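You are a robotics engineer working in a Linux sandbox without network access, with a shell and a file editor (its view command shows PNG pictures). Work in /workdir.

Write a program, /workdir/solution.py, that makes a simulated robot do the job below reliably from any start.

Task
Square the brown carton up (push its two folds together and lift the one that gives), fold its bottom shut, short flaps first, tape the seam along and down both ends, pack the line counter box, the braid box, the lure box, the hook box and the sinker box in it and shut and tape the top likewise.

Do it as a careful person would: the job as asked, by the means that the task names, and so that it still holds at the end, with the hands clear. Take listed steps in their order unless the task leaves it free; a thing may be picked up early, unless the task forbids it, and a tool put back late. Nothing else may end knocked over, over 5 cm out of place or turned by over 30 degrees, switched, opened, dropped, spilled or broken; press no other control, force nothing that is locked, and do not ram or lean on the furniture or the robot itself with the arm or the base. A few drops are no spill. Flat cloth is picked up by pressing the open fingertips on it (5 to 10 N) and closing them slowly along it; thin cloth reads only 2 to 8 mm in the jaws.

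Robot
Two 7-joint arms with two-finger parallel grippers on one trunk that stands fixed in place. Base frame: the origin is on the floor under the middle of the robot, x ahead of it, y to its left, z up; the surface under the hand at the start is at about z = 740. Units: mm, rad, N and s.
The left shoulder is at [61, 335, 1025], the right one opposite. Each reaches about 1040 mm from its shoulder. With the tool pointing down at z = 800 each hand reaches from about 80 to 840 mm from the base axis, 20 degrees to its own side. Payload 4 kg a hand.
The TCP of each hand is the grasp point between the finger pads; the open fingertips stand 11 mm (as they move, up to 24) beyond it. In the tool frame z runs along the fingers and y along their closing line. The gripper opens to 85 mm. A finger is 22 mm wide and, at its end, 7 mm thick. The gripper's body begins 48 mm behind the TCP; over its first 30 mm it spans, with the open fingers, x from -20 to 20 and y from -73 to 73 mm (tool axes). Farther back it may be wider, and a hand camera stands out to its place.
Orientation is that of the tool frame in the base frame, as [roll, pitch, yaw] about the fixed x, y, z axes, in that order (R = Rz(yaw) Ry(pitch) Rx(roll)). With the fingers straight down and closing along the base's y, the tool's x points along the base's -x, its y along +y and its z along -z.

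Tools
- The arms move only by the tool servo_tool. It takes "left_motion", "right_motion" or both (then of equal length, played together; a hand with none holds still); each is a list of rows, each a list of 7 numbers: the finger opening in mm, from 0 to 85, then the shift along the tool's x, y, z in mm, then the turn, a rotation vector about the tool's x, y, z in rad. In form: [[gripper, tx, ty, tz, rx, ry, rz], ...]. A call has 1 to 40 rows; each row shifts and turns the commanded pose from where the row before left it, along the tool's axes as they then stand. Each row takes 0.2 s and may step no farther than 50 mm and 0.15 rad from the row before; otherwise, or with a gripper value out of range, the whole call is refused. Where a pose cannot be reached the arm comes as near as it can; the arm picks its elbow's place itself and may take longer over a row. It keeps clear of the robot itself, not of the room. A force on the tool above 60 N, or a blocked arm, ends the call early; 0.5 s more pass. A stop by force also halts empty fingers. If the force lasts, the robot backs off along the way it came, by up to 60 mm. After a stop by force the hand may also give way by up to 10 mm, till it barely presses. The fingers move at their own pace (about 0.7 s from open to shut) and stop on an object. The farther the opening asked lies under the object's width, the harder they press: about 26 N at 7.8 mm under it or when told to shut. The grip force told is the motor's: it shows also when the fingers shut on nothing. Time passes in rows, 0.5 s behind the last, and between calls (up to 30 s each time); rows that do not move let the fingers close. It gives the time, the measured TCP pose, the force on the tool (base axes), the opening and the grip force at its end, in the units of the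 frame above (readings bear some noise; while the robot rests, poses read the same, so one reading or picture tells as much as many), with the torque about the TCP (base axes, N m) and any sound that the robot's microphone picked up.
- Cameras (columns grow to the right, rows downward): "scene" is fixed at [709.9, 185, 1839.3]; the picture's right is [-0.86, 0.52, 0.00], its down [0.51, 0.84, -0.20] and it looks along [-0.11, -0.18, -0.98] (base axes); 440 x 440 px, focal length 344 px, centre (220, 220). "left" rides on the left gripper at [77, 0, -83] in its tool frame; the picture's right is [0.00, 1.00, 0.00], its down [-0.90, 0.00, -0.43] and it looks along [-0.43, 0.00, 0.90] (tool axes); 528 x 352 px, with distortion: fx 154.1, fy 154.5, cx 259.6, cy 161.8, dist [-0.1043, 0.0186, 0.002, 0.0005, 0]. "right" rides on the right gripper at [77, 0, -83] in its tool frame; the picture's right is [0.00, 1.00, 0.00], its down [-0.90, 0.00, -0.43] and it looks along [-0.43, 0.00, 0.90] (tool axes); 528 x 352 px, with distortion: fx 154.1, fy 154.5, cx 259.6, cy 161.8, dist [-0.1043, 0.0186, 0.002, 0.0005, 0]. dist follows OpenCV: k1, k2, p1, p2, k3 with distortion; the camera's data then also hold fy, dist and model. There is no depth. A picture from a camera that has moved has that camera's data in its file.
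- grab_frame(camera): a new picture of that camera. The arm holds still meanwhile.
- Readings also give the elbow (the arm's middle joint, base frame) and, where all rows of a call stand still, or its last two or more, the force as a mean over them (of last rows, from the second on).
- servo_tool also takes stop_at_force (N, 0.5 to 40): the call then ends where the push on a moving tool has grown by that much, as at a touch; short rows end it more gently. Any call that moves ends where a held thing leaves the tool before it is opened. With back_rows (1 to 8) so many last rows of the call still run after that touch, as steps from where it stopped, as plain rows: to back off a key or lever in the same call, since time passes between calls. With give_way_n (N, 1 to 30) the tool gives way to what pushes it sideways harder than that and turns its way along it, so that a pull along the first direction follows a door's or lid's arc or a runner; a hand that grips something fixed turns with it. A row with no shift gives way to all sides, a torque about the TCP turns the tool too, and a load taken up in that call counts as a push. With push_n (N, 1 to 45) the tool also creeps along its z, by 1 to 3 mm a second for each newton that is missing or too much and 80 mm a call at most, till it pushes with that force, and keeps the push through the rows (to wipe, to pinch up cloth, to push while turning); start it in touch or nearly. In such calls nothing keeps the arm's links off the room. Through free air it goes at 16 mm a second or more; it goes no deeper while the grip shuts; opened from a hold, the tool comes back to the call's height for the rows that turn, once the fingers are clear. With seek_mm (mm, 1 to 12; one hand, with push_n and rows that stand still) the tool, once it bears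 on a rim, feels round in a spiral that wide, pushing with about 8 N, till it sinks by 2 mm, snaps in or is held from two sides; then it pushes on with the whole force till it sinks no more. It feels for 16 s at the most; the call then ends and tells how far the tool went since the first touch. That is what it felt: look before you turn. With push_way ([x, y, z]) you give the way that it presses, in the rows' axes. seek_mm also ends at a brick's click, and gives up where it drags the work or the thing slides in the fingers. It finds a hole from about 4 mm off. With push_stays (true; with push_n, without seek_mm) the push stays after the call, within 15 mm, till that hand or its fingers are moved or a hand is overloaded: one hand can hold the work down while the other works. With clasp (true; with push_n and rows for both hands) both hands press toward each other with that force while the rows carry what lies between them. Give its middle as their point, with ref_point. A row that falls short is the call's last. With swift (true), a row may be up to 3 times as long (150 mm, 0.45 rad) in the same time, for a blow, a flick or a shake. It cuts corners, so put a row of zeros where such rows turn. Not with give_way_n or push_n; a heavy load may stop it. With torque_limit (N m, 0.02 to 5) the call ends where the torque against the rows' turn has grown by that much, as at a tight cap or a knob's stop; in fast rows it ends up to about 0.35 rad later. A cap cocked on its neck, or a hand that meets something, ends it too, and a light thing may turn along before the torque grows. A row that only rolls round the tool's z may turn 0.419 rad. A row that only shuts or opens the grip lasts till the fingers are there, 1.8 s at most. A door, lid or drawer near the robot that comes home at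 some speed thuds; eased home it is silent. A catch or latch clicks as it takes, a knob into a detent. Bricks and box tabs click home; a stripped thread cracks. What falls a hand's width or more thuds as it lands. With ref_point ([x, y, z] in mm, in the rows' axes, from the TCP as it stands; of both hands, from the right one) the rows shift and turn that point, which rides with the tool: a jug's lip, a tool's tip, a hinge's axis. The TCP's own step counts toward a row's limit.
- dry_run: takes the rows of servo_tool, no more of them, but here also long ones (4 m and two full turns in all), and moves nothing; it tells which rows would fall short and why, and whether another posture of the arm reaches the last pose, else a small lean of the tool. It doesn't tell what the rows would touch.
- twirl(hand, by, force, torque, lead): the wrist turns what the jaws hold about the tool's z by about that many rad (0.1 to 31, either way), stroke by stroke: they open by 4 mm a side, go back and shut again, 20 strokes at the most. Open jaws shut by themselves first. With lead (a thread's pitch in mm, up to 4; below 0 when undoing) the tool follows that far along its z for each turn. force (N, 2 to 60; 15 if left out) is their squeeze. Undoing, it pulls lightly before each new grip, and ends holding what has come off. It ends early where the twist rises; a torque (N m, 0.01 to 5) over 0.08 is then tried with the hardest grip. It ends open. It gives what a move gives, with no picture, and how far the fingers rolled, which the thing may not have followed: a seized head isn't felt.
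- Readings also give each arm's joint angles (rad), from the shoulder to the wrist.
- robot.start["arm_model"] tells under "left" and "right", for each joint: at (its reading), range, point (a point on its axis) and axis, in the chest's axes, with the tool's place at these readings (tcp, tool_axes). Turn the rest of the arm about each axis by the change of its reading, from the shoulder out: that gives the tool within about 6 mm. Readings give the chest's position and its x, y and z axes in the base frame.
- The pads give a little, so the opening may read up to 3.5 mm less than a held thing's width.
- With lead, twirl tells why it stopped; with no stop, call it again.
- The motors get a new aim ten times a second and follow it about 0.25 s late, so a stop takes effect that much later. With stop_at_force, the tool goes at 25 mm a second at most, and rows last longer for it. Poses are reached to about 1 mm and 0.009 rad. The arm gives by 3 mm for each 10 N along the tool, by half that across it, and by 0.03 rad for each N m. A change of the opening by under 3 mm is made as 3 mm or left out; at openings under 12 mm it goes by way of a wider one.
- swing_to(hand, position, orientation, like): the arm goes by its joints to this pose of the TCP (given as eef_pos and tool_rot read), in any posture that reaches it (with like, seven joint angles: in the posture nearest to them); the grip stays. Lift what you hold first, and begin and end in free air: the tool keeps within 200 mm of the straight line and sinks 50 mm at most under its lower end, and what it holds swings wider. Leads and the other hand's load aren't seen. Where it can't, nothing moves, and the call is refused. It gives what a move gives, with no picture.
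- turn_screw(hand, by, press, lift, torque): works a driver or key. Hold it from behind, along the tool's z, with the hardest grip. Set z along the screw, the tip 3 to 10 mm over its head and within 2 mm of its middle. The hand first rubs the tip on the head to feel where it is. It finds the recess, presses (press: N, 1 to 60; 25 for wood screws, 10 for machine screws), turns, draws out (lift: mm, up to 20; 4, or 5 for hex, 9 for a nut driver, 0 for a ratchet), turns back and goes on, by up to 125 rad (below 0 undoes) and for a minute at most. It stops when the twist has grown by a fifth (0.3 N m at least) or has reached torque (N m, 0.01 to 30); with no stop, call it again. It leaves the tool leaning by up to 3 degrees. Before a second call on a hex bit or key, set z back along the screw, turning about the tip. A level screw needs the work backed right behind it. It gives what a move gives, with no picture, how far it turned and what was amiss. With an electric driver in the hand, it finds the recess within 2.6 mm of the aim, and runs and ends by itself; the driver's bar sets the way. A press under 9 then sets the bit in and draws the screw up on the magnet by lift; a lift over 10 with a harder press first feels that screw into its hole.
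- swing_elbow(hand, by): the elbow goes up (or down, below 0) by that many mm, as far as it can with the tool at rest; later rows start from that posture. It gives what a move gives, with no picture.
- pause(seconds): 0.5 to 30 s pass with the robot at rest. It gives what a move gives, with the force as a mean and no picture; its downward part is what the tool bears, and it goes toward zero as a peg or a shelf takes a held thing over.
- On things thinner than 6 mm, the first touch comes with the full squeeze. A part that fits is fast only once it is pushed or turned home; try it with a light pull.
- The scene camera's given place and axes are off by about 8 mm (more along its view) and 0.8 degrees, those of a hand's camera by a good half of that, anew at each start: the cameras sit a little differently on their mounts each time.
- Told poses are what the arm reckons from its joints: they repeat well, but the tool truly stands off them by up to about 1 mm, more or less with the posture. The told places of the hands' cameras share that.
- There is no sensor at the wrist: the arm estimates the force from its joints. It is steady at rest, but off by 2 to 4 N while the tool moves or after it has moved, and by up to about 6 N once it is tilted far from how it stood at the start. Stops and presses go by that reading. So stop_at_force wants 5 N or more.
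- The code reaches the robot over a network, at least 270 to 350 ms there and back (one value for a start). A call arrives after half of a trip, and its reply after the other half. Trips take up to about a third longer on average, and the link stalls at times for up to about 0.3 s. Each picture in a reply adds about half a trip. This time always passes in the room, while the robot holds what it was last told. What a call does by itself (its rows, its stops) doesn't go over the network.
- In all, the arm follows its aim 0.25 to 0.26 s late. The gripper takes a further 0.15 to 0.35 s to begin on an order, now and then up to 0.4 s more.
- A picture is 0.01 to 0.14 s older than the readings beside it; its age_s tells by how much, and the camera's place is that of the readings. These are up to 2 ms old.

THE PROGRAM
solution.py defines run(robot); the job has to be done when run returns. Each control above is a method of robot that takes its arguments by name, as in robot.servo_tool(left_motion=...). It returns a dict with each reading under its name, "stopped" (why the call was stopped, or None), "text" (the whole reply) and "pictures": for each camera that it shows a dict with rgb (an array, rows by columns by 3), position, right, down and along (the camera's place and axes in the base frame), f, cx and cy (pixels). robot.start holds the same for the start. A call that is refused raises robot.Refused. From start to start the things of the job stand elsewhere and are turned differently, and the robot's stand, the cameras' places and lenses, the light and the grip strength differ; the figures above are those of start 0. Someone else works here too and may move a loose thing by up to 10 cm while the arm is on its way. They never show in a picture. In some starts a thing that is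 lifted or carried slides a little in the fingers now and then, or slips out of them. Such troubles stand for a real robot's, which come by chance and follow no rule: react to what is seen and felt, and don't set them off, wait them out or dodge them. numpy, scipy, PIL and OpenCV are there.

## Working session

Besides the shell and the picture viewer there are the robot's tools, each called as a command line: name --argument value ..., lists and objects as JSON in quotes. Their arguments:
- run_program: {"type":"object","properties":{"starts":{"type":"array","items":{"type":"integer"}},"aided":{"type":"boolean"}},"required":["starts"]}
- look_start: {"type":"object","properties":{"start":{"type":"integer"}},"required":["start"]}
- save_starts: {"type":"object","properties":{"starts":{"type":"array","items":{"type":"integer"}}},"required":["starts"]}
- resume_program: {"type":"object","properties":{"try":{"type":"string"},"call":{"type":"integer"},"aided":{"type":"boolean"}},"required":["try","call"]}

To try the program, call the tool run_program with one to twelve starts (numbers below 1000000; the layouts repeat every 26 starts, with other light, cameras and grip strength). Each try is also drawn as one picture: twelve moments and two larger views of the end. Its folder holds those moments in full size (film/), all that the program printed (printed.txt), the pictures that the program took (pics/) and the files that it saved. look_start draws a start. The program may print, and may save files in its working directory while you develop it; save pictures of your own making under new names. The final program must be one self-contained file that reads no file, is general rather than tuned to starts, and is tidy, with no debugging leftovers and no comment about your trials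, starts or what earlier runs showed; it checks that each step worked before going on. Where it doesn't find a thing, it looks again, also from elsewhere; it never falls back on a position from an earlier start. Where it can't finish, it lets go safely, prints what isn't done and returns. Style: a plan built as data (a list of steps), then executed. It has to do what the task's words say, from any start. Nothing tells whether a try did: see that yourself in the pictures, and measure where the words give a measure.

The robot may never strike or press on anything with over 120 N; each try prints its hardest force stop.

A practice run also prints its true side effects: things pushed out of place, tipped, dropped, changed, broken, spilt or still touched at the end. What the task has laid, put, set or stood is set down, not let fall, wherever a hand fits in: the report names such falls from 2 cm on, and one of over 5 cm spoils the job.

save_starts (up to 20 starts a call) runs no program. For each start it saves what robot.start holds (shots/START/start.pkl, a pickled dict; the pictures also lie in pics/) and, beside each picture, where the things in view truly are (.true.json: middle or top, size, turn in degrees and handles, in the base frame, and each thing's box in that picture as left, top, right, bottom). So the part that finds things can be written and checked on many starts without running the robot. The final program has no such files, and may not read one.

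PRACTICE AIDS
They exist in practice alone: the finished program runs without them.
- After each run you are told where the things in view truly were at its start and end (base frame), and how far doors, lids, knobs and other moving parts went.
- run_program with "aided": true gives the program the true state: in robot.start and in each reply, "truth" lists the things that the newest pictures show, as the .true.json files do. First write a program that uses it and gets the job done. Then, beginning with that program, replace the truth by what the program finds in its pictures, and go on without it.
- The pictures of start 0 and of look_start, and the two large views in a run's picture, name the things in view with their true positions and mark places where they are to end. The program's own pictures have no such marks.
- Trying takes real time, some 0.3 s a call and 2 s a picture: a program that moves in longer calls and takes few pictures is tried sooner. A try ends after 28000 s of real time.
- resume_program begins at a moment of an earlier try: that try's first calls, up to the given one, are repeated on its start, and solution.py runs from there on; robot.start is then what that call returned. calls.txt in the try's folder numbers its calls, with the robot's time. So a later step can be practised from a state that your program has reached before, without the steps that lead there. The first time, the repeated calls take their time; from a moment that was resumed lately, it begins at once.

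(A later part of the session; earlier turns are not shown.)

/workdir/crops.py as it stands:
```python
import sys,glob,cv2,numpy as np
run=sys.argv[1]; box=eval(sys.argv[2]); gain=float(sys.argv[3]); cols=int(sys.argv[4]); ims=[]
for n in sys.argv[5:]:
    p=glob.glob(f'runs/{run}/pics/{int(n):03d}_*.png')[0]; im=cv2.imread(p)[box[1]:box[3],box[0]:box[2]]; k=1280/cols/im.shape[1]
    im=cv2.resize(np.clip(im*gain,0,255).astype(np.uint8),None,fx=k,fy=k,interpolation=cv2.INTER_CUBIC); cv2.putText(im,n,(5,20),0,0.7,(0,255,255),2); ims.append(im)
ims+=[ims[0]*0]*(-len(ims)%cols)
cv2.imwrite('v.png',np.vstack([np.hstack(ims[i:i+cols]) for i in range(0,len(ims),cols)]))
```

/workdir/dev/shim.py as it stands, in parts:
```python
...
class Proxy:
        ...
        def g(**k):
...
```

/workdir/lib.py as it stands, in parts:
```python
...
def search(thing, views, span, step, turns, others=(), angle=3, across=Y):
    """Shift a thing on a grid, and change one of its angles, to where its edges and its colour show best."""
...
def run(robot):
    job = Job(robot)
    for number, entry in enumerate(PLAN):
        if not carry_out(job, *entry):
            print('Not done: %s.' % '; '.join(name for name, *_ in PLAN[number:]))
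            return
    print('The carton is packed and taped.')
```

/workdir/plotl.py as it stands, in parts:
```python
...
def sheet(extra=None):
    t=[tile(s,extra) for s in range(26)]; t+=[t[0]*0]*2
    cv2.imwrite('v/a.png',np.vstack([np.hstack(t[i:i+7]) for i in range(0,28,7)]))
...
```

View /workdir/v/x.png

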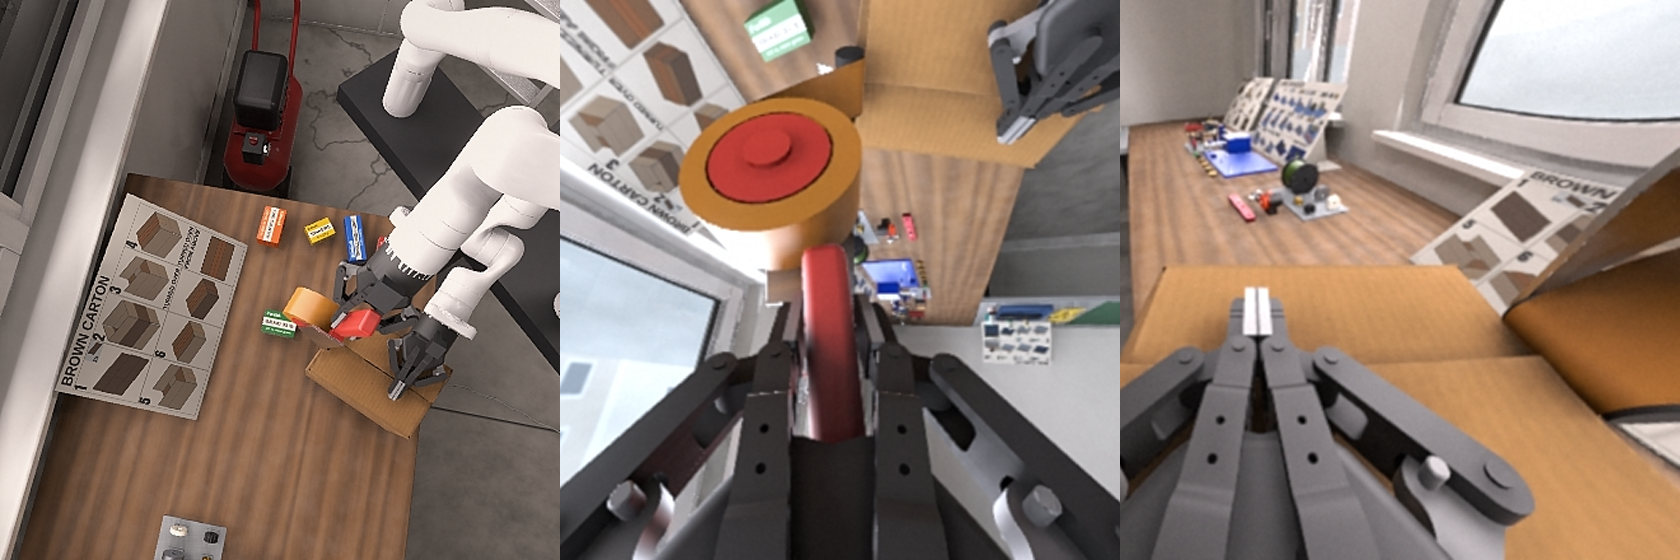

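```bash
cd /workdir && cat dev/shim.py; cat lg.sh; ls -d runs/*/log.txt | awk -F/ '{print $2}' | awk -F_ '{print $1}' | uniq -c | tail -30 | tr '\n' ';'
```

```text
# ================= dev shim
import pickle, base64, time, traceback
np.set_printoptions(precision=1, suppress=True, linewidth=200, sign=' ')
FIRST, LAST, STATE, OVERRIDE = 0, 99, None, False
class Dev: log=None; truth={}; calls=0; pics=0; looks=[]; step=-1; states={}; t=0; worst={}
def LOG(*a): print(*a, file=Dev.log, flush=True)
def I(v): return ' '.join('%.0f' % x for x in np.ravel(v))
class Proxy:
    def __init__(s, r):
        s._r=r; s.Refused=r.Refused; s.start=dict(r.start)
        if 'left_eef_pos' not in s.start: s.start=dict(r.pause(seconds=0.5)); Dev.calls+=1
        for k in START0: s.start.setdefault(k, START0[k])
        if STATE: s.start['pictures']={c:dict(rgb=np.full((20,20,3),99,np.uint8)) for c in MOUNT_SPREAD}
    def __getattr__(s, n):
        f=getattr(s._r, n)
        def g(**k):
            Dev.calls+=1
            try: r=f(**k)
            except s.Refused as e:
                Dev.calls-=1; LOG(Dev.calls, n, 'REFUSED', str(e)[:60], I(k.get('position',[])), I(100*np.array(k.get('like',[])))); raise
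            if n=='grab_frame':
                r['pictures'][k['camera']]['number']=Dev.pics; Dev.pics+=1
                Dev.truth.update({t['name'].replace('brown carton ',''): t for t in r.get('truth', [])})
            elif n=='dry_run':
                if 'would fall short: row' in r['text']: LOG(Dev.calls,'dry', re.search(r'would fall short: (.{0,70})', r['text']).group(1))
            else:
                Dev.t=r['time_s']; hs=[h for h in HANDS if h+'_motion' in k or k.get('hand')==h] or HANDS
                fr=traceback.extract_stack(); who=[x for x in fr if x.name not in ('g','go','move','grip','travel','glide','swing','wait','stand_by','roll','squeeze')][-1]
                x=[l for l in r['text'].split('\n') if 'heard' in l or 'out of reach' in l]
                LOG(Dev.calls, '%.0fs'%r['time_s'], n[:5], who.name, *['%s %s F %s g%.1f'%(h[0].upper(), I(r[h+'_eef_pos']), I(r[h+'_force']), r[h+'_grip_width'])+(' q[%s]'%I(100*np.array(r[h+'_joint angles']))) for h in hs], ('LIKE '+I(100*(np.array(r[k['hand']+'_joint angles'])-k['like']))+' elbow %.0f'%Dev.job.arms.chain[k['hand']].forward(k['like'])[1][3,2]) if n=='swing_to' and np.abs(np.array(r[k['hand']+'_joint angles'])-k['like']).max()>0.25 else '', ('STOP %d '%len(k.get(hs[0]+'_motion',[]))+r['stopped'][:60]) if r['stopped'] else '', *[l[:110] for l in x])
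            return r
        return g
def model_points(al):
    a = np.radians(al); w = vec(-np.cos(a), 0, np.sin(a)); o = vec(np.sin(a), 0, np.cos(a)); P = {}
    for nm, c, h in (('front', vec(110, 0, -2), 51), ('back', vec(110, 0, 2) + 150 * w, 51), ('right', 75 * w - 2 * o, 47), ('left', vec(220, 0, 0) + 75 * w + 2 * o, 47)):
        P[nm + ' bottom flap'] = c + h * Y; P[nm + ' top flap'] = c - h * Y
    P['right wall'] = vec(0, 0, 0); P['back wall'] = 150 * w; P['left wall'] = 150 * w + 220 * X
    return P, w
def true_carton(c):
    t=Dev.truth; al=[t[k]['now'] if k!='back wall' else 180-t[k]['now'] for k in t if k.endswith('wall')]
    al=al[0] if al else getattr(Dev,'al',90); Dev.al=al
    P,w=model_points(al); ks=[k for k in P if k in t]
    if len(ks)<3: return None
    A,B=np.array([P[k] for k in ks]),np.array([t[k]['pivot'] for k in ks])
    u,sv,vt=np.linalg.svd((B-B.mean(0)).T@(A-A.mean(0))); R=u@np.diag([1,1,np.linalg.det(u@vt)])@vt
    if sv[1]<500: return None
    F=pose(B.mean(0)-R@A.mean(0),R); s=c.state.copy()
    if c.lying:
        M=F@pose((35,0,0)); s[[0,1,3,6]]=M[0,3],M[1,3],yaw_of(M),al
        return s, np.degrees(np.arccos(min(1,R[2,2])))
    K=F@pose(P['left wall']/2); x=K[:3,0]*np.sign(K[:3,0]@c.place()[:3,0]); W=upright(*K[:3,3],np.degrees(np.arctan2(x[1],x[0])))
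    d=W[:3,:3].T@R@w; d*=np.sign(d[1]); s[:7]=*W[:3,3],yaw_of(W),0,0,np.degrees(np.arctan2(d[1],d[0]))
    for k in ks:
        if k.endswith('flap'):
            p=apply(inverse(W),t[k]['pivot']); side=(0 if p[0]>0 else 2) if abs(p[0])>90 else (1 if p[1]>0 else 3)
            s[(7 if p[2]>0 else 11)+side]=t[k]['now']
    return s, np.degrees(np.arccos(min(1,abs(R[2,1]))))
def snapshot(job): return pickle.dumps({'v2':1}|{k:(v.__dict__ if isinstance(v,Thing) else {n:b.__dict__ for n,b in v.items()} if k=='boxes' else [b.name for b in v] if k=='packed' else {h:b.name for h,b in v.items()} if k=='held' else v) for k,v in job.__dict__.items() if k not in ('robot','arms')})
def restore(job, data):
    d=pickle.loads(data); job.carton.__dict__.update(d.pop('carton')); job.gun.__dict__.update(d.pop('gun'))
    g=job.gun
    if not d.pop('v2',0) and not g.attitude:
        if np.allclose(g.anchor,np.eye(4)): g.put(Thing.place(g))
        else: g.hold(Thing.place(g))
    for n,b in d.pop('boxes').items(): job.boxes[n].__dict__.update({k:v for k,v in b.items() if k!='paint'})
    all_={t.name:t for t in (job.carton,job.gun,*job.boxes.values())}
    job.packed=[all_[n] for n in d.pop('packed')]; job.held={h:all_[n] for h,n in d.pop('held').items()}; job.__dict__.update(d)
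_take,_sc,_sight,_glimpse,_inside=Job.take,Job.sight_carton,Job.sight,Job.glimpse,see_inside
def take(job,*cameras,**kw):
    Dev.truth={}; n=Dev.pics; V=_take(job,*cameras,**kw); arms=job.arms.body('left')+job.arms.body('right')
    for i,v in enumerate(V): v.meta=(v.camera,n+i,arms)
    Dev.looks.append(dict(kind='take',step=Dev.step,views=[v.meta for v in V],job=snapshot(job),truth=dict(Dev.truth),gain=kw.get('gain',1))); Dev.last=V
    return V
def sight_carton(job,views,unknown):
    c=job.carton; rec=Dev.looks[-1]; rec.update(kind='carton',unknown=unknown); t0=time.process_time(); ok=_sc(job,views,unknown); t=true_carton(c)
    msg='  SEE carton #%d %s %.0fs a%.2f  %s | %s'%(len(Dev.looks)-1,'' if ok else 'FAIL',time.process_time()-t0,agreement(c,views)[0],I(c.state[[0,1,3]]),I(c.state[6:11]))
    if t:
        rec['true']=t[0]; e=c.state-t[0]; e[:2]=e[:2]@turn(Z,c.state[3])[:2,:2]; big=max(np.abs(e[:2]).max()/5,abs(e[3])/2.5,abs(e[6])/5,np.abs(e[7:11]).max()/9)
        msg+=' err %s | %s tilt %.0f %s'%(e[[0,1,3]],I(e[6:11]),t[1],'BAD' if big>1 else '')
        if OVERRIDE and (big>1 or not ok): c.state[:]=t[0]; ok=True; print('bad carton look',len(Dev.looks)-1,'step',Dev.step)
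    LOG(msg); return ok
def thing_error(b):
    t=Dev.truth.get(b.name,Dev.truth.get('red '+b.name))
    if t and isinstance(b,Gun): return np.r_[(apply(b.place(),[(-125,-30,0)])[0]-t['handles'][0])@b.place()[:3,:3],(b.state[3]-t['yaw']+180)%360-180,t['tilt']]
    if not t or not isinstance(b,Box): return None
    M=b.place(); return np.r_[(M[:3,3]-t['centre'])@M[:3,:3],(yaw_of(M)-t['yaw']+90)%180-90,t.get('tilt',0)]
def sight(job,thing,views):
    Dev.looks[-1].update(kind='thing',name=thing.name); t0=time.process_time(); ok=_sight(job,thing,views); e=thing_error(thing)
    LOG('  SEE %s #%d %s %.0fs a%s %s'%(thing.name+(' att%d'%thing.attitude if thing.fallen or thing.attitude else ''),len(Dev.looks)-1,'' if ok else 'FAIL',time.process_time()-t0,I(100*np.array(agreement(thing,views,job.things(thing,*job.packed)))),thing.state[[0,1,3]]),'' if e is None else 'err %s'%e)
    if OVERRIDE and e is not None and (not ok or np.abs(e[[0,1,3]]).max()>5):
        t=Dev.truth[thing.name]; thing.put(upright(*t['centre'],t['yaw'])); ok=True; print('bad box look',len(Dev.looks)-1)
    return ok
def glimpse(job,hand):
    r=_glimpse(job,hand); th=job.held[hand]; Dev.looks[-1].update(kind='held',hand=hand); t=Dev.truth.get(th.name)
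    LOG('  SEE held #%d'%(len(Dev.looks)-1),th.name,r,I(100*np.array(agreement(th,Dev.last))),t and apply(inverse(job.arms.pose(hand)@job.grasp[hand]),t['centre']))
    return r
def see_inside(job,box,hand):
    r=_inside(job,box,hand); Dev.looks[-1].update(kind='inside',name=box.name); e=thing_error(box)
    LOG('  SEE inside #%d'%(len(Dev.looks)-1),box.name,r,I(100*np.array(agreement(box,Dev.last,job.carton.blocks()))),'at',I(apply(inverse(job.carton.middle()),box.place()[:3,3])),'%.0f'%((box.state[3]-job.carton.state[3]+90)%180-90),'err',e)
    return r
Job.take,Job.sight_carton,Job.sight,Job.glimpse=take,sight_carton,sight,glimpse
def after_step(job):
    if Dev.step==0:
        Dev.truth={k:v for l in Dev.looks for k,v in l['truth'].items()}; t=true_carton(job.carton)
        LOG('  mounts',*[np.round(m,1) for m in job.mounts.values()]); LOG('  gun',job.gun.state[[0,1,3]])
        if t: LOG('  flat err',(job.carton.state-t[0])[[0,1,3]],*[(b.name[:2],None if thing_error(b) is None else thing_error(b)[[0,1,3]]) for b in job.boxes.values()])
def extra(job): pass
def logged(step):
    def f(*a):
        try: return step(*a)
        except Exception as e: LOG('  TROUBLE',repr(e),[x.name for x in traceback.extract_tb(e.__traceback__)]); raise
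    return f
def run(robot):
    Dev.log=open('log.txt','w'); job=Job(Proxy(robot)); Dev.job=job
    if STATE:
        st=pickle.loads(base64.b64decode(STATE)); restore(job,st['job']); job.arms.opening=st['opening']; job.arms.aim=st['aim'] or job.arms.aim; job.arms.load=st['load']; job.first_glimpse=getattr(job,'first_glimpse',{}); Dev.calls+=st['calls']
        job.arms.chain={h:Chain(st['model'],h) for h in HANDS}; model=st['model']
    else: model={k:job.robot.start[k] for k in START0}
    try:
        for Dev.step,(name,step,*details) in list(enumerate(PLAN))[FIRST:LAST+1]:
            LOG('==== %d %s'%(Dev.step,name))
            if not carry_out(job,name,logged(step),*details): raise Trouble('not done')
            after_step(job)
            Dev.states[Dev.step+1]=dict(job=snapshot(job),opening=dict(job.arms.opening),aim=dict(job.arms.aim),load=dict(job.arms.load),calls=Dev.calls,model=model)
        extra(job); print('done',Dev.step)
    except Exception as e:
        print('FAILED step',Dev.step,repr(e)[:200]); LOG(traceback.format_exc())
    pickle.dump(dict(looks=Dev.looks,states=Dev.states),open('dev.pkl','wb'))
# lg.sh run from_step [to_step]: the log without the noise
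awk -v a=$2 -v b=${3:-99} '/^====/{s=$2} s>=a&&s<=b' runs/$1/log.txt | grep -v ' swing \| servo see_carton\| servo park\| servo look_round\|^  File\|^    ' | sed 's/ servo / /; s/ g0.0 / /g; s/; the commanded.*//; s/fold_short_flaps\|fold_long_flaps/fold/' | ( [ -n "$Q" ] && cat || sed 's/ q\[[^]]*\]//g' ) | cut -c1-${W:-170}
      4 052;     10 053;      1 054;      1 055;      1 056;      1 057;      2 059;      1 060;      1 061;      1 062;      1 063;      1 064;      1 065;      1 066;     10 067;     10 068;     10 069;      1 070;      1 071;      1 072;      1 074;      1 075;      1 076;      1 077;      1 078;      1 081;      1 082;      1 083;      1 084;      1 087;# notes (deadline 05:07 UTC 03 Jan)
```

resume_program --try "086_start3129" --call 165 --aided true

```text
start 3129: the program ran to its end; ended at 452 s after 4 calls; force stops 0; side effects: pc gun is still touched; picture: runs/088_start3129/film.png
truly, at the start (base frame, mm): line counter box middle [534.0, -229.0, 760.0], turned 41.0 degrees; brown carton inside top [577.0, 243.0, 818.0], turned -141.0 degrees; braid box middle [651.0, -24.0, 758.0], turned 134.0 degrees; lure box middle [387.0, -92.0, 754.0], turned -119.0 degrees; hook box middle [347.0, -26.0, 752.0], turned 43.0 degrees; sinker box middle [445.0, -155.0, 754.0], turned 170.0 degrees; brown carton back bottom flap middle [433.0, 183.0, 751.0], turned to 0.0 degrees (shut 90.0, open 0.0); brown carton front bottom flap middle [549.0, 277.0, 742.0], turned to 0.0 degrees (shut 90.0, open 0.0); brown carton left bottom flap middle [579.0, 296.0, 748.0], turned to 0.0 degrees (shut 90.0, open 0.0); brown carton back wall middle [489.0, 114.0, 751.0], turned to 178.0 degrees (shut 90.0, open 0.0);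 brown carton left wall middle [632.0, 230.0, 748.0], turned to 2.0 degrees (shut 90.0, open 0.0); brown carton right wall middle [461.0, 92.0, 744.0], turned to 2.0 degrees (shut 90.0, open 0.0); brown carton back top flap middle [545.0, 45.0, 751.0], turned to 0.0 degrees (shut 90.0, open 0.0); brown carton front top flap middle [661.0, 139.0, 742.0], turned to 0.0 degrees (shut 90.0, open 0.0); brown carton left top flap middle [686.0, 164.0, 748.0], turned to 0.0 degrees (shut 90.0, open 0.0); carton leaflet middle [861.0, -202.0, 825.0], turned -139.0 degrees
truly, at the end (base frame, mm): brown carton middle [482.0, 150.0, 866.0], turned -68.0 degrees; line counter box middle [534.0, -229.0, 760.0], turned 41.0 degrees; brown carton inside top [554.0, 178.0, 911.0], turned -68.0 degrees; braid box middle [651.0, -24.0, 758.0], turned 134.0 degrees; lure box middle [387.0, -92.0, 754.0], turned -119.0 degrees; sinker box middle [445.0, -155.0, 754.0], turned 170.0 degrees; red tape gun middle [599.0, 67.0, 1074.0], turned -68.0 degrees; brown carton front bottom flap middle [518.0, 164.0, 917.0], turned to 90.3 degrees (shut 90.0, open 0.0); brown carton left bottom flap middle [526.0, 243.0, 913.0], turned to 90.0 degrees (shut 90.0, open 0.0); brown carton left wall middle [514.0, 279.0, 866.0], turned to 87.4 degrees (shut 90.0, open 0.0); brown carton right bottom flap middle [584.0, 107.0, 913.0], turned to 90.0 degrees (shut 90.0, open 0.0); brown carton back bottom flap middle [592.0, 186.0, 917.0], turned to 90.3 degrees (shut 90.0, open 0.0); brown carton front top flap middle [484.0, 150.0, 778.0], turned to 2.4 degrees (shut 90.0, open 0.0); brown carton right wall middle [596.0, 71.0, 866.0], turned to 87.4 degrees (shut 90.0, open 0.0); brown carton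 back wall middle [628.0, 201.0, 866.0], turned to 92.6 degrees (shut 90.0, open 0.0); brown carton back top flap middle [627.0, 200.0, 778.0], turned to 0.7 degrees (shut 90.0, open 0.0)
truly, parts that move: brown carton back bottom flap turns from 90 (shut) to 0 (open) degrees: 0 at the start, 0 to 90.3 on the way, 90.3 at the end; brown carton front bottom flap turns from 90 (shut) to 0 (open) degrees: 0 at the start, 0 to 90.3 on the way, 90.3 at the end; brown carton left bottom flap turns from 90 (shut) to 0 (open) degrees: 0 at the start, 0 to 90 on the way, 90 at the end; brown carton back wall turns from 90 (shut) to 0 (open) degrees: 178 at the start, 92.6 to 178 on the way, 92.6 at the end; brown carton left wall turns from 90 (shut) to 0 (open) degrees: 2 at the start, 2 to 87.4 on the way, 87.4 at the end; brown carton right wall turns from 90 (shut) to 0 (open) degrees: 2 at the start, 2 to 87.4 on the way, 87.4 at the end; brown carton back top flap turns from 90 (shut) to 0 (open) degrees: 0 at the start, 0 to 0.7 on the way, 0.7 at the end; brown carton front top flap turns from 90 (shut) to 0 (open) degrees: 0 at the start, 0 to 2.4 on the way, 2.4 at the end
roller [-75.5  -1.7  66.7] nose [ -3.8  -0.7 -99.9] axle [ -0.5 100.   -0.6]
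right [  36.7  129.5   92.1]
{'name': 'red tape gun', 'centre': [599.0, 67.0, 1074.0], 'size': [307.0, 125.0, 58.0], 'yaw': -68.0, 'tilt': 90, 'foot_top_z': [918.0, 1230.0], 'handles': [[591.0, 86.0, 1167.0]]}
```

resume_program --try "086_start3129" --call 166 --aided true

```text
start 3129: the program ran to its end; ended at 460 s after 4 calls; force stops 0; side effects: pc gun is still touched; picture: runs/089_start3129/film.png
truly, at the start (base frame, mm): line counter box middle [534.0, -229.0, 760.0], turned 41.0 degrees; brown carton inside top [577.0, 243.0, 818.0], turned -141.0 degrees; braid box middle [651.0, -24.0, 758.0], turned 134.0 degrees; lure box middle [387.0, -92.0, 754.0], turned -119.0 degrees; hook box middle [347.0, -26.0, 752.0], turned 43.0 degrees; sinker box middle [445.0, -155.0, 754.0], turned 170.0 degrees; brown carton back bottom flap middle [433.0, 183.0, 751.0], turned to 0.0 degrees (shut 90.0, open 0.0); brown carton front bottom flap middle [549.0, 277.0, 742.0], turned to 0.0 degrees (shut 90.0, open 0.0); brown carton left bottom flap middle [579.0, 296.0, 748.0], turned to 0.0 degrees (shut 90.0, open 0.0); brown carton back wall middle [489.0, 114.0, 751.0], turned to 178.0 degrees (shut 90.0, open 0.0); brown carton left wall middle [632.0, 230.0, 748.0], turned to 2.0 degrees (shut 90.0, open 0.0); brown carton right wall middle [461.0, 92.0, 744.0], turned to 2.0 degrees (shut 90.0, open 0.0); brown carton back top flap middle [545.0, 45.0, 751.0], turned to 0.0 degrees (shut 90.0, open 0.0); brown carton front top flap middle [661.0, 139.0, 742.0], turned to 0.0 degrees (shut 90.0, open 0.0); brown carton left top flap middle [686.0, 164.0, 748.0], turned to 0.0 degrees (shut 90.0, open 0.0); carton leaflet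 middle [861.0, -202.0, 825.0], turned -139.0 degrees
truly, at the end (base frame, mm): brown carton middle [483.0, 150.0, 866.0], turned -68.0 degrees; line counter box middle [534.0, -229.0, 760.0], turned 41.0 degrees; brown carton inside top [554.0, 179.0, 911.0], turned -68.0 degrees; braid box middle [651.0, -24.0, 758.0], turned 134.0 degrees; lure box middle [387.0, -92.0, 754.0], turned -119.0 degrees; hook box middle [347.0, -26.0, 752.0], turned 43.0 degrees; sinker box middle [445.0, -155.0, 754.0], turned 170.0 degrees; red tape gun middle [499.0, 316.0, 1057.0], turned -69.0 degrees; brown carton front bottom flap middle [519.0, 164.0, 917.0], turned to 90.3 degrees (shut 90.0, open 0.0); brown carton left bottom flap middle [527.0, 243.0, 913.0], turned to 90.0 degrees (shut 90.0, open 0.0); brown carton left wall middle [514.0, 279.0, 866.0], turned to 87.4 degrees (shut 90.0, open 0.0); brown carton right bottom flap middle [584.0, 108.0, 913.0], turned to 90.0 degrees (shut 90.0, open 0.0); brown carton back bottom flap middle [593.0, 187.0, 917.0], turned to 90.3 degrees (shut 90.0, open 0.0); brown carton front top flap middle [484.0, 151.0, 778.0], turned to 1.9 degrees (shut 90.0, open 0.0); brown carton right wall middle [597.0, 72.0, 866.0], turned to 87.4 degrees (shut 90.0, open 0.0); brown carton back wall middle [628.0, 201.0, 866.0], turned to 92.6 degrees (shut 90.0, open 0.0)
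truly, parts that move: brown carton back bottom flap turns from 90 (shut) to 0 (open) degrees: 0 at the start, 0 to 90.3 on the way, 90.3 at the end; brown carton front bottom flap turns from 90 (shut) to 0 (open) degrees: 0 at the start, 0 to 90.3 on the way, 90.3 at the end; brown carton left bottom flap turns from 90 (shut) to 0 (open) degrees: 0 at the start, 0 to 90 on the way, 90 at the end; brown carton back wall turns from 90 (shut) to 0 (open) degrees: 178 at the start, 92.6 to 178 on the way, 92.6 at the end; brown carton left wall turns from 90 (shut) to 0 (open) degrees: 2 at the start, 2 to 87.4 on the way, 87.4 at the end; brown carton right wall turns from 90 (shut) to 0 (open) degrees: 2 at the start, 2 to 87.4 on the way, 87.4 at the end; brown carton back top flap turns from 90 (shut) to 0 (open) degrees: 0 at the start, 0 to 0.7 on the way, 0.7 at the end; brown carton front top flap turns from 90 (shut) to 0 (open) degrees: 0 at the start, 0 to 2.4 on the way, 1.9 at the end
roller [70.4 -0.9 66.9] nose [-78.8  -0.4 -61.5] axle [ -0.1 100.   -0.5]
right [  36.8  130.    92.3]
{'name': 'red tape gun', 'centre': [499.0, 316.0, 1057.0], 'size': [307.0, 125.0, 58.0], 'yaw': -69.0, 'tilt': 90, 'foot_top_z': [913.0, 1200.0], 'handles': [[468.0, 395.0, 1100.0]]}
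```

```bash
cd /workdir && head -22 runs/089_start3129/log.txt | cut -c1-400; for d in runs/06[789]_*; do grep -h ' run_tape ' $d/log.txt | sed 's/ q\[[^]]*\]//g; s/ servo run_tape//' | awk -v d=${d#runs/} 'NR<=3{printf "%s | ", $0} END{print ""}' | sed 's/heard://g; s/rip, //g; s/g[0-9.]* //g' | cut -c1-200; done | head -30
```

```text
time_s: 457.4
left_eef_pos: [473.0, 368.6, 1079.3]
left_tool_rot: [-2.119, 0.393, -2.208]
left_force: [1.2, -2.6, 7.0]
left_moment: [-0.37, 0.36, 0.43]
left_grip_width: 22.0
left_gripper_force: 27.0
left_joint angles: [-1.822, 0.906, -1.957, 2.327, 1.265, 0.325, 1.545]
left_elbow: [-35.0, 643.0, 1288.9]
right_eef_pos: [421.1, 161.5, 958.4]
right_tool_rot: [-3.135, -1.323, 0.373]
right_force: [3.4, 0.6, 1.0]
right_moment: [-0.17, 0.19, 0.22]
right_grip_width: 0.0
right_gripper_force: 21.7
right_joint angles: [1.649, 0.785, 0.421, 2.073, -1.077, -0.904, 0.14]
right_elbow: [42.1, -31.0, 1320.9]
left joints allow a turn about the tool's z of: [1.745, -6.283]
chest position: [-0.2, -0.0, 1024.8]
chest axes: [[1.0, 0.0, 0.0001], [0.0, 1.0, 0.0], [-0.0001, 0.0, 1.0]]
heard: rip, rip, rip, rip, rip
time_s: 458.8
195 504s L 573 -160 1097 F 0 -2 -4   | 200 515s L 586 -65 1131 F 0 -2 4    rip | 201 517s R 480 85 958 F -2 -1 -4   | 
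201 522s L 702 -76 1099 F 1 -2 -4   | 206 533s L 679 16 1131 F 3 -3 0    rip | 207 535s R 524 113 957 F -2 -3 1   | 
190 504s L 676 -33 1097 F -0 -1 -4   | 195 516s L 644 58 1134 F 1 -3 4    rip | 196 518s R 485 144 957 F 2 -1 -2   | 
193 506s L 632 -110 1098 F -0 -2 -4   | 198 517s L 627 -14 1131 F 2 -3 -3    rip | 199 519s R 494 112 957 F 1 0 4    rip | 
169 463s L 539 -83 1098 F 1 -1 -6   | 174 474s L 526 12 1131 F -1 -2 0    rip | 175 476s R 388 130 957 F 1 -2 3    rip | 
196 505s L 651 -67 1097 F 0 2 -6   | 201 516s L 628 25 1131 F 1 -2 1    rip | 202 518s R 478 124 958 F 2 -2 1   | 
195 518s L 605 -140 1097 F 0 -0 -5   | 200 529s L 610 -46 1131 F 1 -2 2    rip | 201 531s R 492 94 958 F 4 -0 2   | 
195 512s L 605 -137 1097 F -0 1 -5   | 200 523s L 608 -42 1131 F -2 -0 1    rip | 201 525s R 489 97 958 F 1 -0 -0   | 
197 522s L 675 -112 1098 F 2 2 -4   | 202 533s L 656 -17 1133 F 3 1 2    rip | 203 535s R 516 94 957 F -4 1 -0   | 
195 500s L 537 -175 1099 F -1 -0 -5   | 200 511s L 559 -83 1132 F -0 -4 0    rip | 201 513s R 465 74 957 F 0 -0 0   | 
200 530s L 654 -122 1098 F 1 2 -4   | 205 541s L 644 -27 1130 F 3 2 2    rip | 206 544s R 512 96 958 F -2 1 -0   | 
178 485s L 622 -103 1099 F -2 1 -4   | 183 496s L 619 -9 1131 F -1 1 -1    rip | 184 498s R 488 120 957 F 2 -1 5    rip | 
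171 478s L 540 -85 1098 F -1 -1 -4   | 176 490s L 528 10 1130 F 0 -2 1    rip | 177 492s R 391 130 958 F 1 0 -1   | 
165 460s L 645 -86 1098 F 1 -2 -2   | 170 471s L 629 8 1132 F 0 -4 4    rip | 171 473s R 486 120 957 F -1 -2 2   | 
177 485s L 690 -39 1097 F -3 1 -4   | 182 496s L 655 52 1133 F -0 -1 3    rip | 183 498s R 494 135 957 F 3 -0 2   | 
195 502s L 650 -92 1098 F 1 3 -3   | 200 514s L 638 3 1132 F -1 -0 4    rip | 201 516s R 501 122 958 F -3 -1 1   | 
182 471s L 624 -65 1098 F -1 1 -1   | 187 482s L 600 21 1142 F 0 -8 11    rip | 188 484s R 448 128 959 F 2 0 -1    snap | 
159 439s L 623 -2 1098 F -0 0 -3   | 164 450s L 587 88 1132 F 3 -1 -2    rip | 165 452s R 420 164 959 F 0 1 -1    rip | 
196 479s L 659 -44 1097 F -2 -1 -3   | 201 490s L 631 48 1131 F -1 -0 3    rip | 202 492s R 475 140 957 F -0 2 -1   | 
184 485s L 669 -87 1097 F 2 2 -2   | 189 496s L 656 7 1132 F 2 -1 1    rip | 190 498s R 513 119 957 F 1 -1 -2   | 
170 469s L 629 12 1132 F 2 -4 4    rip | 171 472s R 485 122 957 F -1 -3 0   | 172 481s L 581 314 1080 F 1 -2 5    rip | 
187 482s L 601 25 1132 F -1 1 7    rip | 188 484s R 447 124 958 F 1 1 -4   | 189 494s L 528 324 1080 F 2 -0 10    rip | 
187 471s L 586 2 1132 F -2 1 4    rip | 188 473s R 443 117 957 F -2 -2 2   | 189 482s L 544 307 1078 F -0 3 5    rip | 
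202 510s L 651 3 1134 F -1 -4 8    rip | 203 512s R 506 114 958 F -3 -0 1   | 204 520s L 603 306 1080 F 0 -0 7    rip | 
201 513s L 585 -65 1132 F -2 2 2    rip | 202 515s R 479 83 958 F -2 1 4   | 203 523s L 628 239 1080 F -2 1 1    rip | 
201 504s L 654 6 1132 F -0 1 6    rip | 202 506s R 513 123 958 F 1 1 2    rip | 203 514s L 617 311 1079 F 1 0 4    rip | 
180 469s L 621 34 1134 F 0 -1 6    rip | 181 471s R 460 121 960 F -1 -0 -2    rip | 182 480s L 525 326 1080 F -1 -1 5    rip | 
202 511s L 648 1 1132 F -1 -2 6    rip | 203 513s R 503 110 958 F 0 -3 -1   | 204 521s L 598 303 1080 F 0 2 5    rip | 
188 475s L 586 4 1133 F 1 -6 8    rip | 189 477s R 444 118 957 F -0 -0 2   | 190 485s L 546 308 1080 F 1 -6 6    rip | 
199 492s L 649 6 1133 F -1 0 7    rip | 200 495s R 506 119 958 F -1 -1 2   | 201 503s L 603 309 1080 F -1 2 7    rip | 
```

```bash
cd /workdir && cat > climb.py <<'E'
import glob,re,sys
rows=[]
for f in sorted(sum((glob.glob(f'runs/{p}_*/log.txt') for p in sys.argv[1:]),[])):
    L=open(f).read().split('\n'); step=None
    for i,l in enumerate(L):
        if l.startswith('===='): step=l.split()[1]
        m=re.search(r'run_tape R (\S+) (\S+) (\S+) F',l)
        if m and abs(int(m[3])-(958 if step=='7' else 884))<6:
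            p=[x for x in L[:i] if 'run_tape L' in x][-1]; n=[x for x in L[i+1:] if 'run_tape' in x][:1]
            k=re.search(r'L (\S+) (\S+) (\S+) F (\S+) (\S+) (\S+) g([\d.]+)',p)
            see=[x for x in L[:i] if 'SEE carton' in x][-1]
            s=re.search(r'\| (\S+) (\S+) (\S+) (\S+) (\S+) err \[(.*)\] \| (\S+) (\S+) (\S+) (\S+) (\S+)',see)
            near=int(s[3])-int(s[9]) if s else None
            rows.append((f[5:-8],step,int(k[3])-(1131 if step=='7' else 1057),int(k[5]),int(k[6]),float(k[7]),near,s and s[6],'snap' in p,'snap' in l,bool(n) and 'snap' in n[0]))
import collections
print(len(rows),'passes; dz',sorted(collections.Counter((r[1],r[2]) for r in rows).items()))
print('near',sorted(collections.Counter((r[1],r[6] or 0) for r in rows).items()))
for r in rows:
    if r[2]>3 or r[3]<-5 or any(r[8:]): print(r)
E
python climb.py 05[1-3] 06[789] 07[0-8]; python crops.py 086_start3129 "(200,180,440,360)" 1.3 2 195 >/dev/null; cp v.png v/x1.png; ls runs/086_start3129/pics | grep png | awk -F_ '$1>=198' | tr '\n' ' '
```

```text
155 passes; dz [(('16', -57), 1), (('16', -53), 2), (('16', -52), 3), (('16', -51), 9), (('16', -50), 10), (('16', -49), 2), (('16', -48), 1), (('16', -47), 1), (('16', -1), 1), (('16', 0), 14), (('16', 1), 17), (('16', 2), 8), (('16', 3), 2), (('16', 4), 3), (('16', 6), 1), (('16', 7), 1), (('7', -54), 1), (('7', -53), 1), (('7', -52), 2), (('7', -51), 13), (('7', -50), 9), (('7', -49), 1), (('7', -48), 1), (('7', -1), 3), (('7', 0), 12), (('7', 1), 23), (('7', 2), 8), (('7', 3), 4), (('7', 11), 1)]
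near [(('16', 84), 2), (('16', 85), 55), (('16', 86), 19), (('7', 84), 53), (('7', 85), 26)]
('051_start108', '16', 1, 0, 4, 23.1, 85, '-2.7  0.3  0.5', True, False, False)
('051_start111', '16', 6, -3, 3, 21.8, 85, ' 1.2  0.8 -0.2', True, False, False)
('051_start112', '16', 1, 0, 5, 22.0, 85, ' 0.4  1.1  0.1', True, False, False)
('051_start113', '16', 0, -2, 1, 22.4, 85, ' 0.1  0.5 -0.2', True, False, False)
('051_start114', '16', 2, 0, 2, 23.0, 85, '-2.1  0.1  0.4', True, False, False)
('052_start108', '16', 1, -1, 0, 22.4, 85, '-2.9 -0.1  0.7', True, False, False)
('052_start110', '16', 2, 0, 2, 22.4, 86, ' 1.3 -0.  -0.6', True, False, False)
('052_start142', '16', 0, -2, 2, 22.0, 85, ' 0.1  0.7 -0.1', True, False, False)
('053_start105', '16', 0, 0, 2, 22.0, 85, ' 0.7  1.4 -0.6', True, False, False)
('053_start118', '16', 1, -1, 2, 22.4, 85, ' 0.5  0.4  0.4', True, False, False)
('053_start119', '16', 0, 0, 2, 22.0, 85, '-3.2  0.8  0.2', True, False, False)
('053_start121', '16', 1, 0, 1, 22.4, 86, ' 1.3  0.7  0. ', True, False, False)
('053_start122', '16', 2, 0, 3, 23.5, 84, '-0.3 -1.6 -0.8', True, False, False)
('053_start123', '16', 1, -3, 1, 22.0, 85, ' 0.7 -0.2 -0.5', True, False, False)
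('053_start124', '16', 2, -1, 0, 22.1, 86, ' 0.1  0.8 -0.8', True, False, False)
('053_start126', '16', 3, -3, 4, 22.0, 85, ' 0.3  0.5 -0.7', True, False, False)
('053_start127', '16', 2, -4, 4, 22.1, 85, '-0.1  1.5 -0. ', True, False, False)
('067_start117', '16', 0, -2, -1, 22.0, 85, ' 0.2 -0.6 -0.3', True, False, False)
('067_start129', '16', 1, -2, 3, 22.8, 85, ' 1.   0.2 -0.5', True, False, False)
('067_start520', '16', 1, -2, 4, 22.4, 86, ' 1.4 -0.5 -0.3', True, False, False)
('067_start522', '16', 0, -3, 0, 22.1, 85, ' 0.9 -0.1 -0.6', True, False, False)
('067_start523', '16', 0, -4, 2, 22.1, 85, '-0.2 -0.7 -0.1', True, False, False)
('067_start531', '16', 0, -1, 1, 22.0, 85, ' 1.2 -0.2 -0.8', True, False, False)
('067_start536', '16', 0, 1, -1, 22.6, 85, ' 0.5  0.8 -0.5', True, False, False)
('067_start544', '16', 0, -4, 3, 21.9, 86, '-1.7 -1.8  0.1', True, False, False)
('068_start541', '16', 4, 2, -1, 22.1, 85, ' 0.4  0.5 -0.4', False, False, False)
('068_start547', '16', 0, 0, -2, 22.0, 86, '-1.2  0.3 -0.7', True, False, False)
('068_start549', '16', -1, -2, -2, 22.0, 85, ' 0.8 -1.5 -0.6', True, False, False)
('068_start550', '16', 7, -13, 9, 24.3, 85, ' 2.1  0.3 -0.1', False, False, False)
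('068_start550', '16', 1, -3, 1, 21.9, 85, ' 1.7  0.6  0. ', True, False, False)
('068_start552', '16', 0, -2, 0, 22.0, 85, ' 2.2  1.   0. ', True, False, False)
('068_start553', '16', 4, 0, 7, 24.1, 85, '-1.8  0.2  0.2', True, False, False)
('068_start554', '7', 11, -8, 11, 26.8, 85, ' 1.  -0.3 -0.1', False, True, False)
('068_start555', '16', 1, -3, -1, 22.0, 86, '-0.9  0.6  0.1', True, False, False)
('068_start556', '16', 1, -1, 3, 22.6, 85, ' 0.7 -0.1 -0.3', True, False, False)
('068_start558', '16', 2, 2, 4, 22.1, 86, '-0.6  1.2 -0.2', True, False, False)
('069_start550', '16', 0, -4, 5, 21.9, 86, ' 1.7  0.2 -0.3', True, False, False)
('069_start560', '16', 1, 1, 3, 21.9, 85, ' 0.3  1.9 -0.5', True, False, False)
('069_start561', '16', 4, -2, 9, 22.0, 85, '-1.8  0.5  0.4', True, False, False)
('069_start562', '16', 3, -2, 8, 23.0, 85, ' 1.   0.8 -0.4', True, False, False)
('069_start563', '16', 1, -1, 3, 21.8, 85, ' 0.6  0.   0.1', True, False, False)
('069_start564', '16', 1, -2, 5, 22.0, 85, ' 0.1  0.5 -0.3', True, False, False)
('069_start565', '16', 1, -2, 4, 22.2, 85, ' 1.1  1.6 -0.8', True, False, False)
('069_start566', '7', 2, -6, 8, 22.3, 85, ' 0.6 -0.2  0. ', False, False, False)
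('069_start566', '16', 0, -6, 4, 22.3, 85, ' 0.8 -0.2 -0.2', True, False, False)
('069_start569', '16', 1, 0, 6, 22.1, 85, ' 0.7  0.9 -0.1', True, False, False)
('070_start554', '16', 2, 2, 10, 23.1, 86, ' 1.1 -0.  -0.2', True, False, False)
('074_start1060', '16', 2, 0, 9, 21.9, 85, ' 0.3 -0.3 -0.4', True, False, False)
201_left.png 206_scene.png 207_left.png 218_scene.png 219_left.png 220_right.png 223_scene.png 224_left.png 225_right.png 239_scene.png 240_left.png 241_right.png 244_scene.png 245_left.png 246_right.png 259_scene.png 260_left.png 261_right.png 
```

```bash
cd /workdir && python - <<'E'
import cv2,numpy as np
def c(run,n,box,g=0.8):
    im=cv2.imread(f'runs/{run}/pics/{n}.png'); x0,y0,x1,y1=box; im=im[y0:y1,x0:x1]; im=(255*(im/255)**g).astype(np.uint8)
    im=cv2.resize(im,(440,440),interpolation=cv2.INTER_CUBIC); cv2.putText(im,run[-4:]+' '+n,(5,20),0,0.6,(0,255,255),2); return im
r='086_start3129'; s='086_start3137'
a=[c(r,'195_scene',(220,200,400,380)),c(r,'206_scene',(220,200,400,380)),c(r,'225_right',(140,20,380,260))]
b=[c(s,'601_scene',(0,0,440,440)),c(s,'602_left',(140,0,380,240)),c(s,'603_right',(140,0,380,240))]
cv2.imwrite('v/x.png',np.vstack([np.hstack(a),np.hstack(b)]))
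E
```

```text
[ WARN:0@0.033] global loadsave.cpp:275 findDecoder imread_('runs/086_start3137/pics/601_scene.png'): can't open/read file: check file path/integrity
Traceback (most recent call last):
  File "<stdin>", line 7, in <module>
  File "<stdin>", line 3, in c
TypeError: 'NoneType' object is not subscriptable
```

```bash
cd /workdir && ls runs/086_start3137/pics | grep png | awk -F_ '$1>=570 && $1<=606' | tr '\n' ' '; cat > sheet.py <<'E'
# sheet.py out cols size  run:pic:x0,y0,x1,y1 ...
import cv2,numpy as np,sys,glob
out,cols,size=sys.argv[1],int(sys.argv[2]),int(sys.argv[3]); ims=[]
for a in sys.argv[4:]:
    run,n,box=(a.split(':')+[''])[:3]; p=sorted(glob.glob(f'runs/{run}*/pics/{int(n):03d}_*.png'))[0]; im=cv2.imread(p)
    x0,y0,x1,y1=map(int,box.split(',')) if box else (0,0,440,440) if 'scene' in p else (120,0,400,280)
    im=(255*(im[y0:y1,x0:x1]/255)**0.8).astype(np.uint8); im=cv2.resize(im,(size,size),interpolation=cv2.INTER_CUBIC)
    cv2.putText(im,run+' '+p.split('/')[-1][:-4],(5,20),0,0.55,(0,255,255),2); ims.append(im)
ims+=[ims[0]*0]*(-len(ims)%cols)
cv2.imwrite(out,np.vstack([np.hstack(ims[i:i+cols]) for i in range(0,len(ims),cols)]))
E
python sheet.py v/x.png 3 420 086_start3129:195:220,200,400,380 086_start3129:206:220,200,400,380 086_start3129:225 086_start3137:602 086_start3137:603 086_start3137:599
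```

```text
570_right.png 576_scene.png 577_left.png 578_right.png 587_left.png 592_scene.png 593_left.png 599_scene.png 600_left.png 601_right.png 602_left.png 603_right.png 
```

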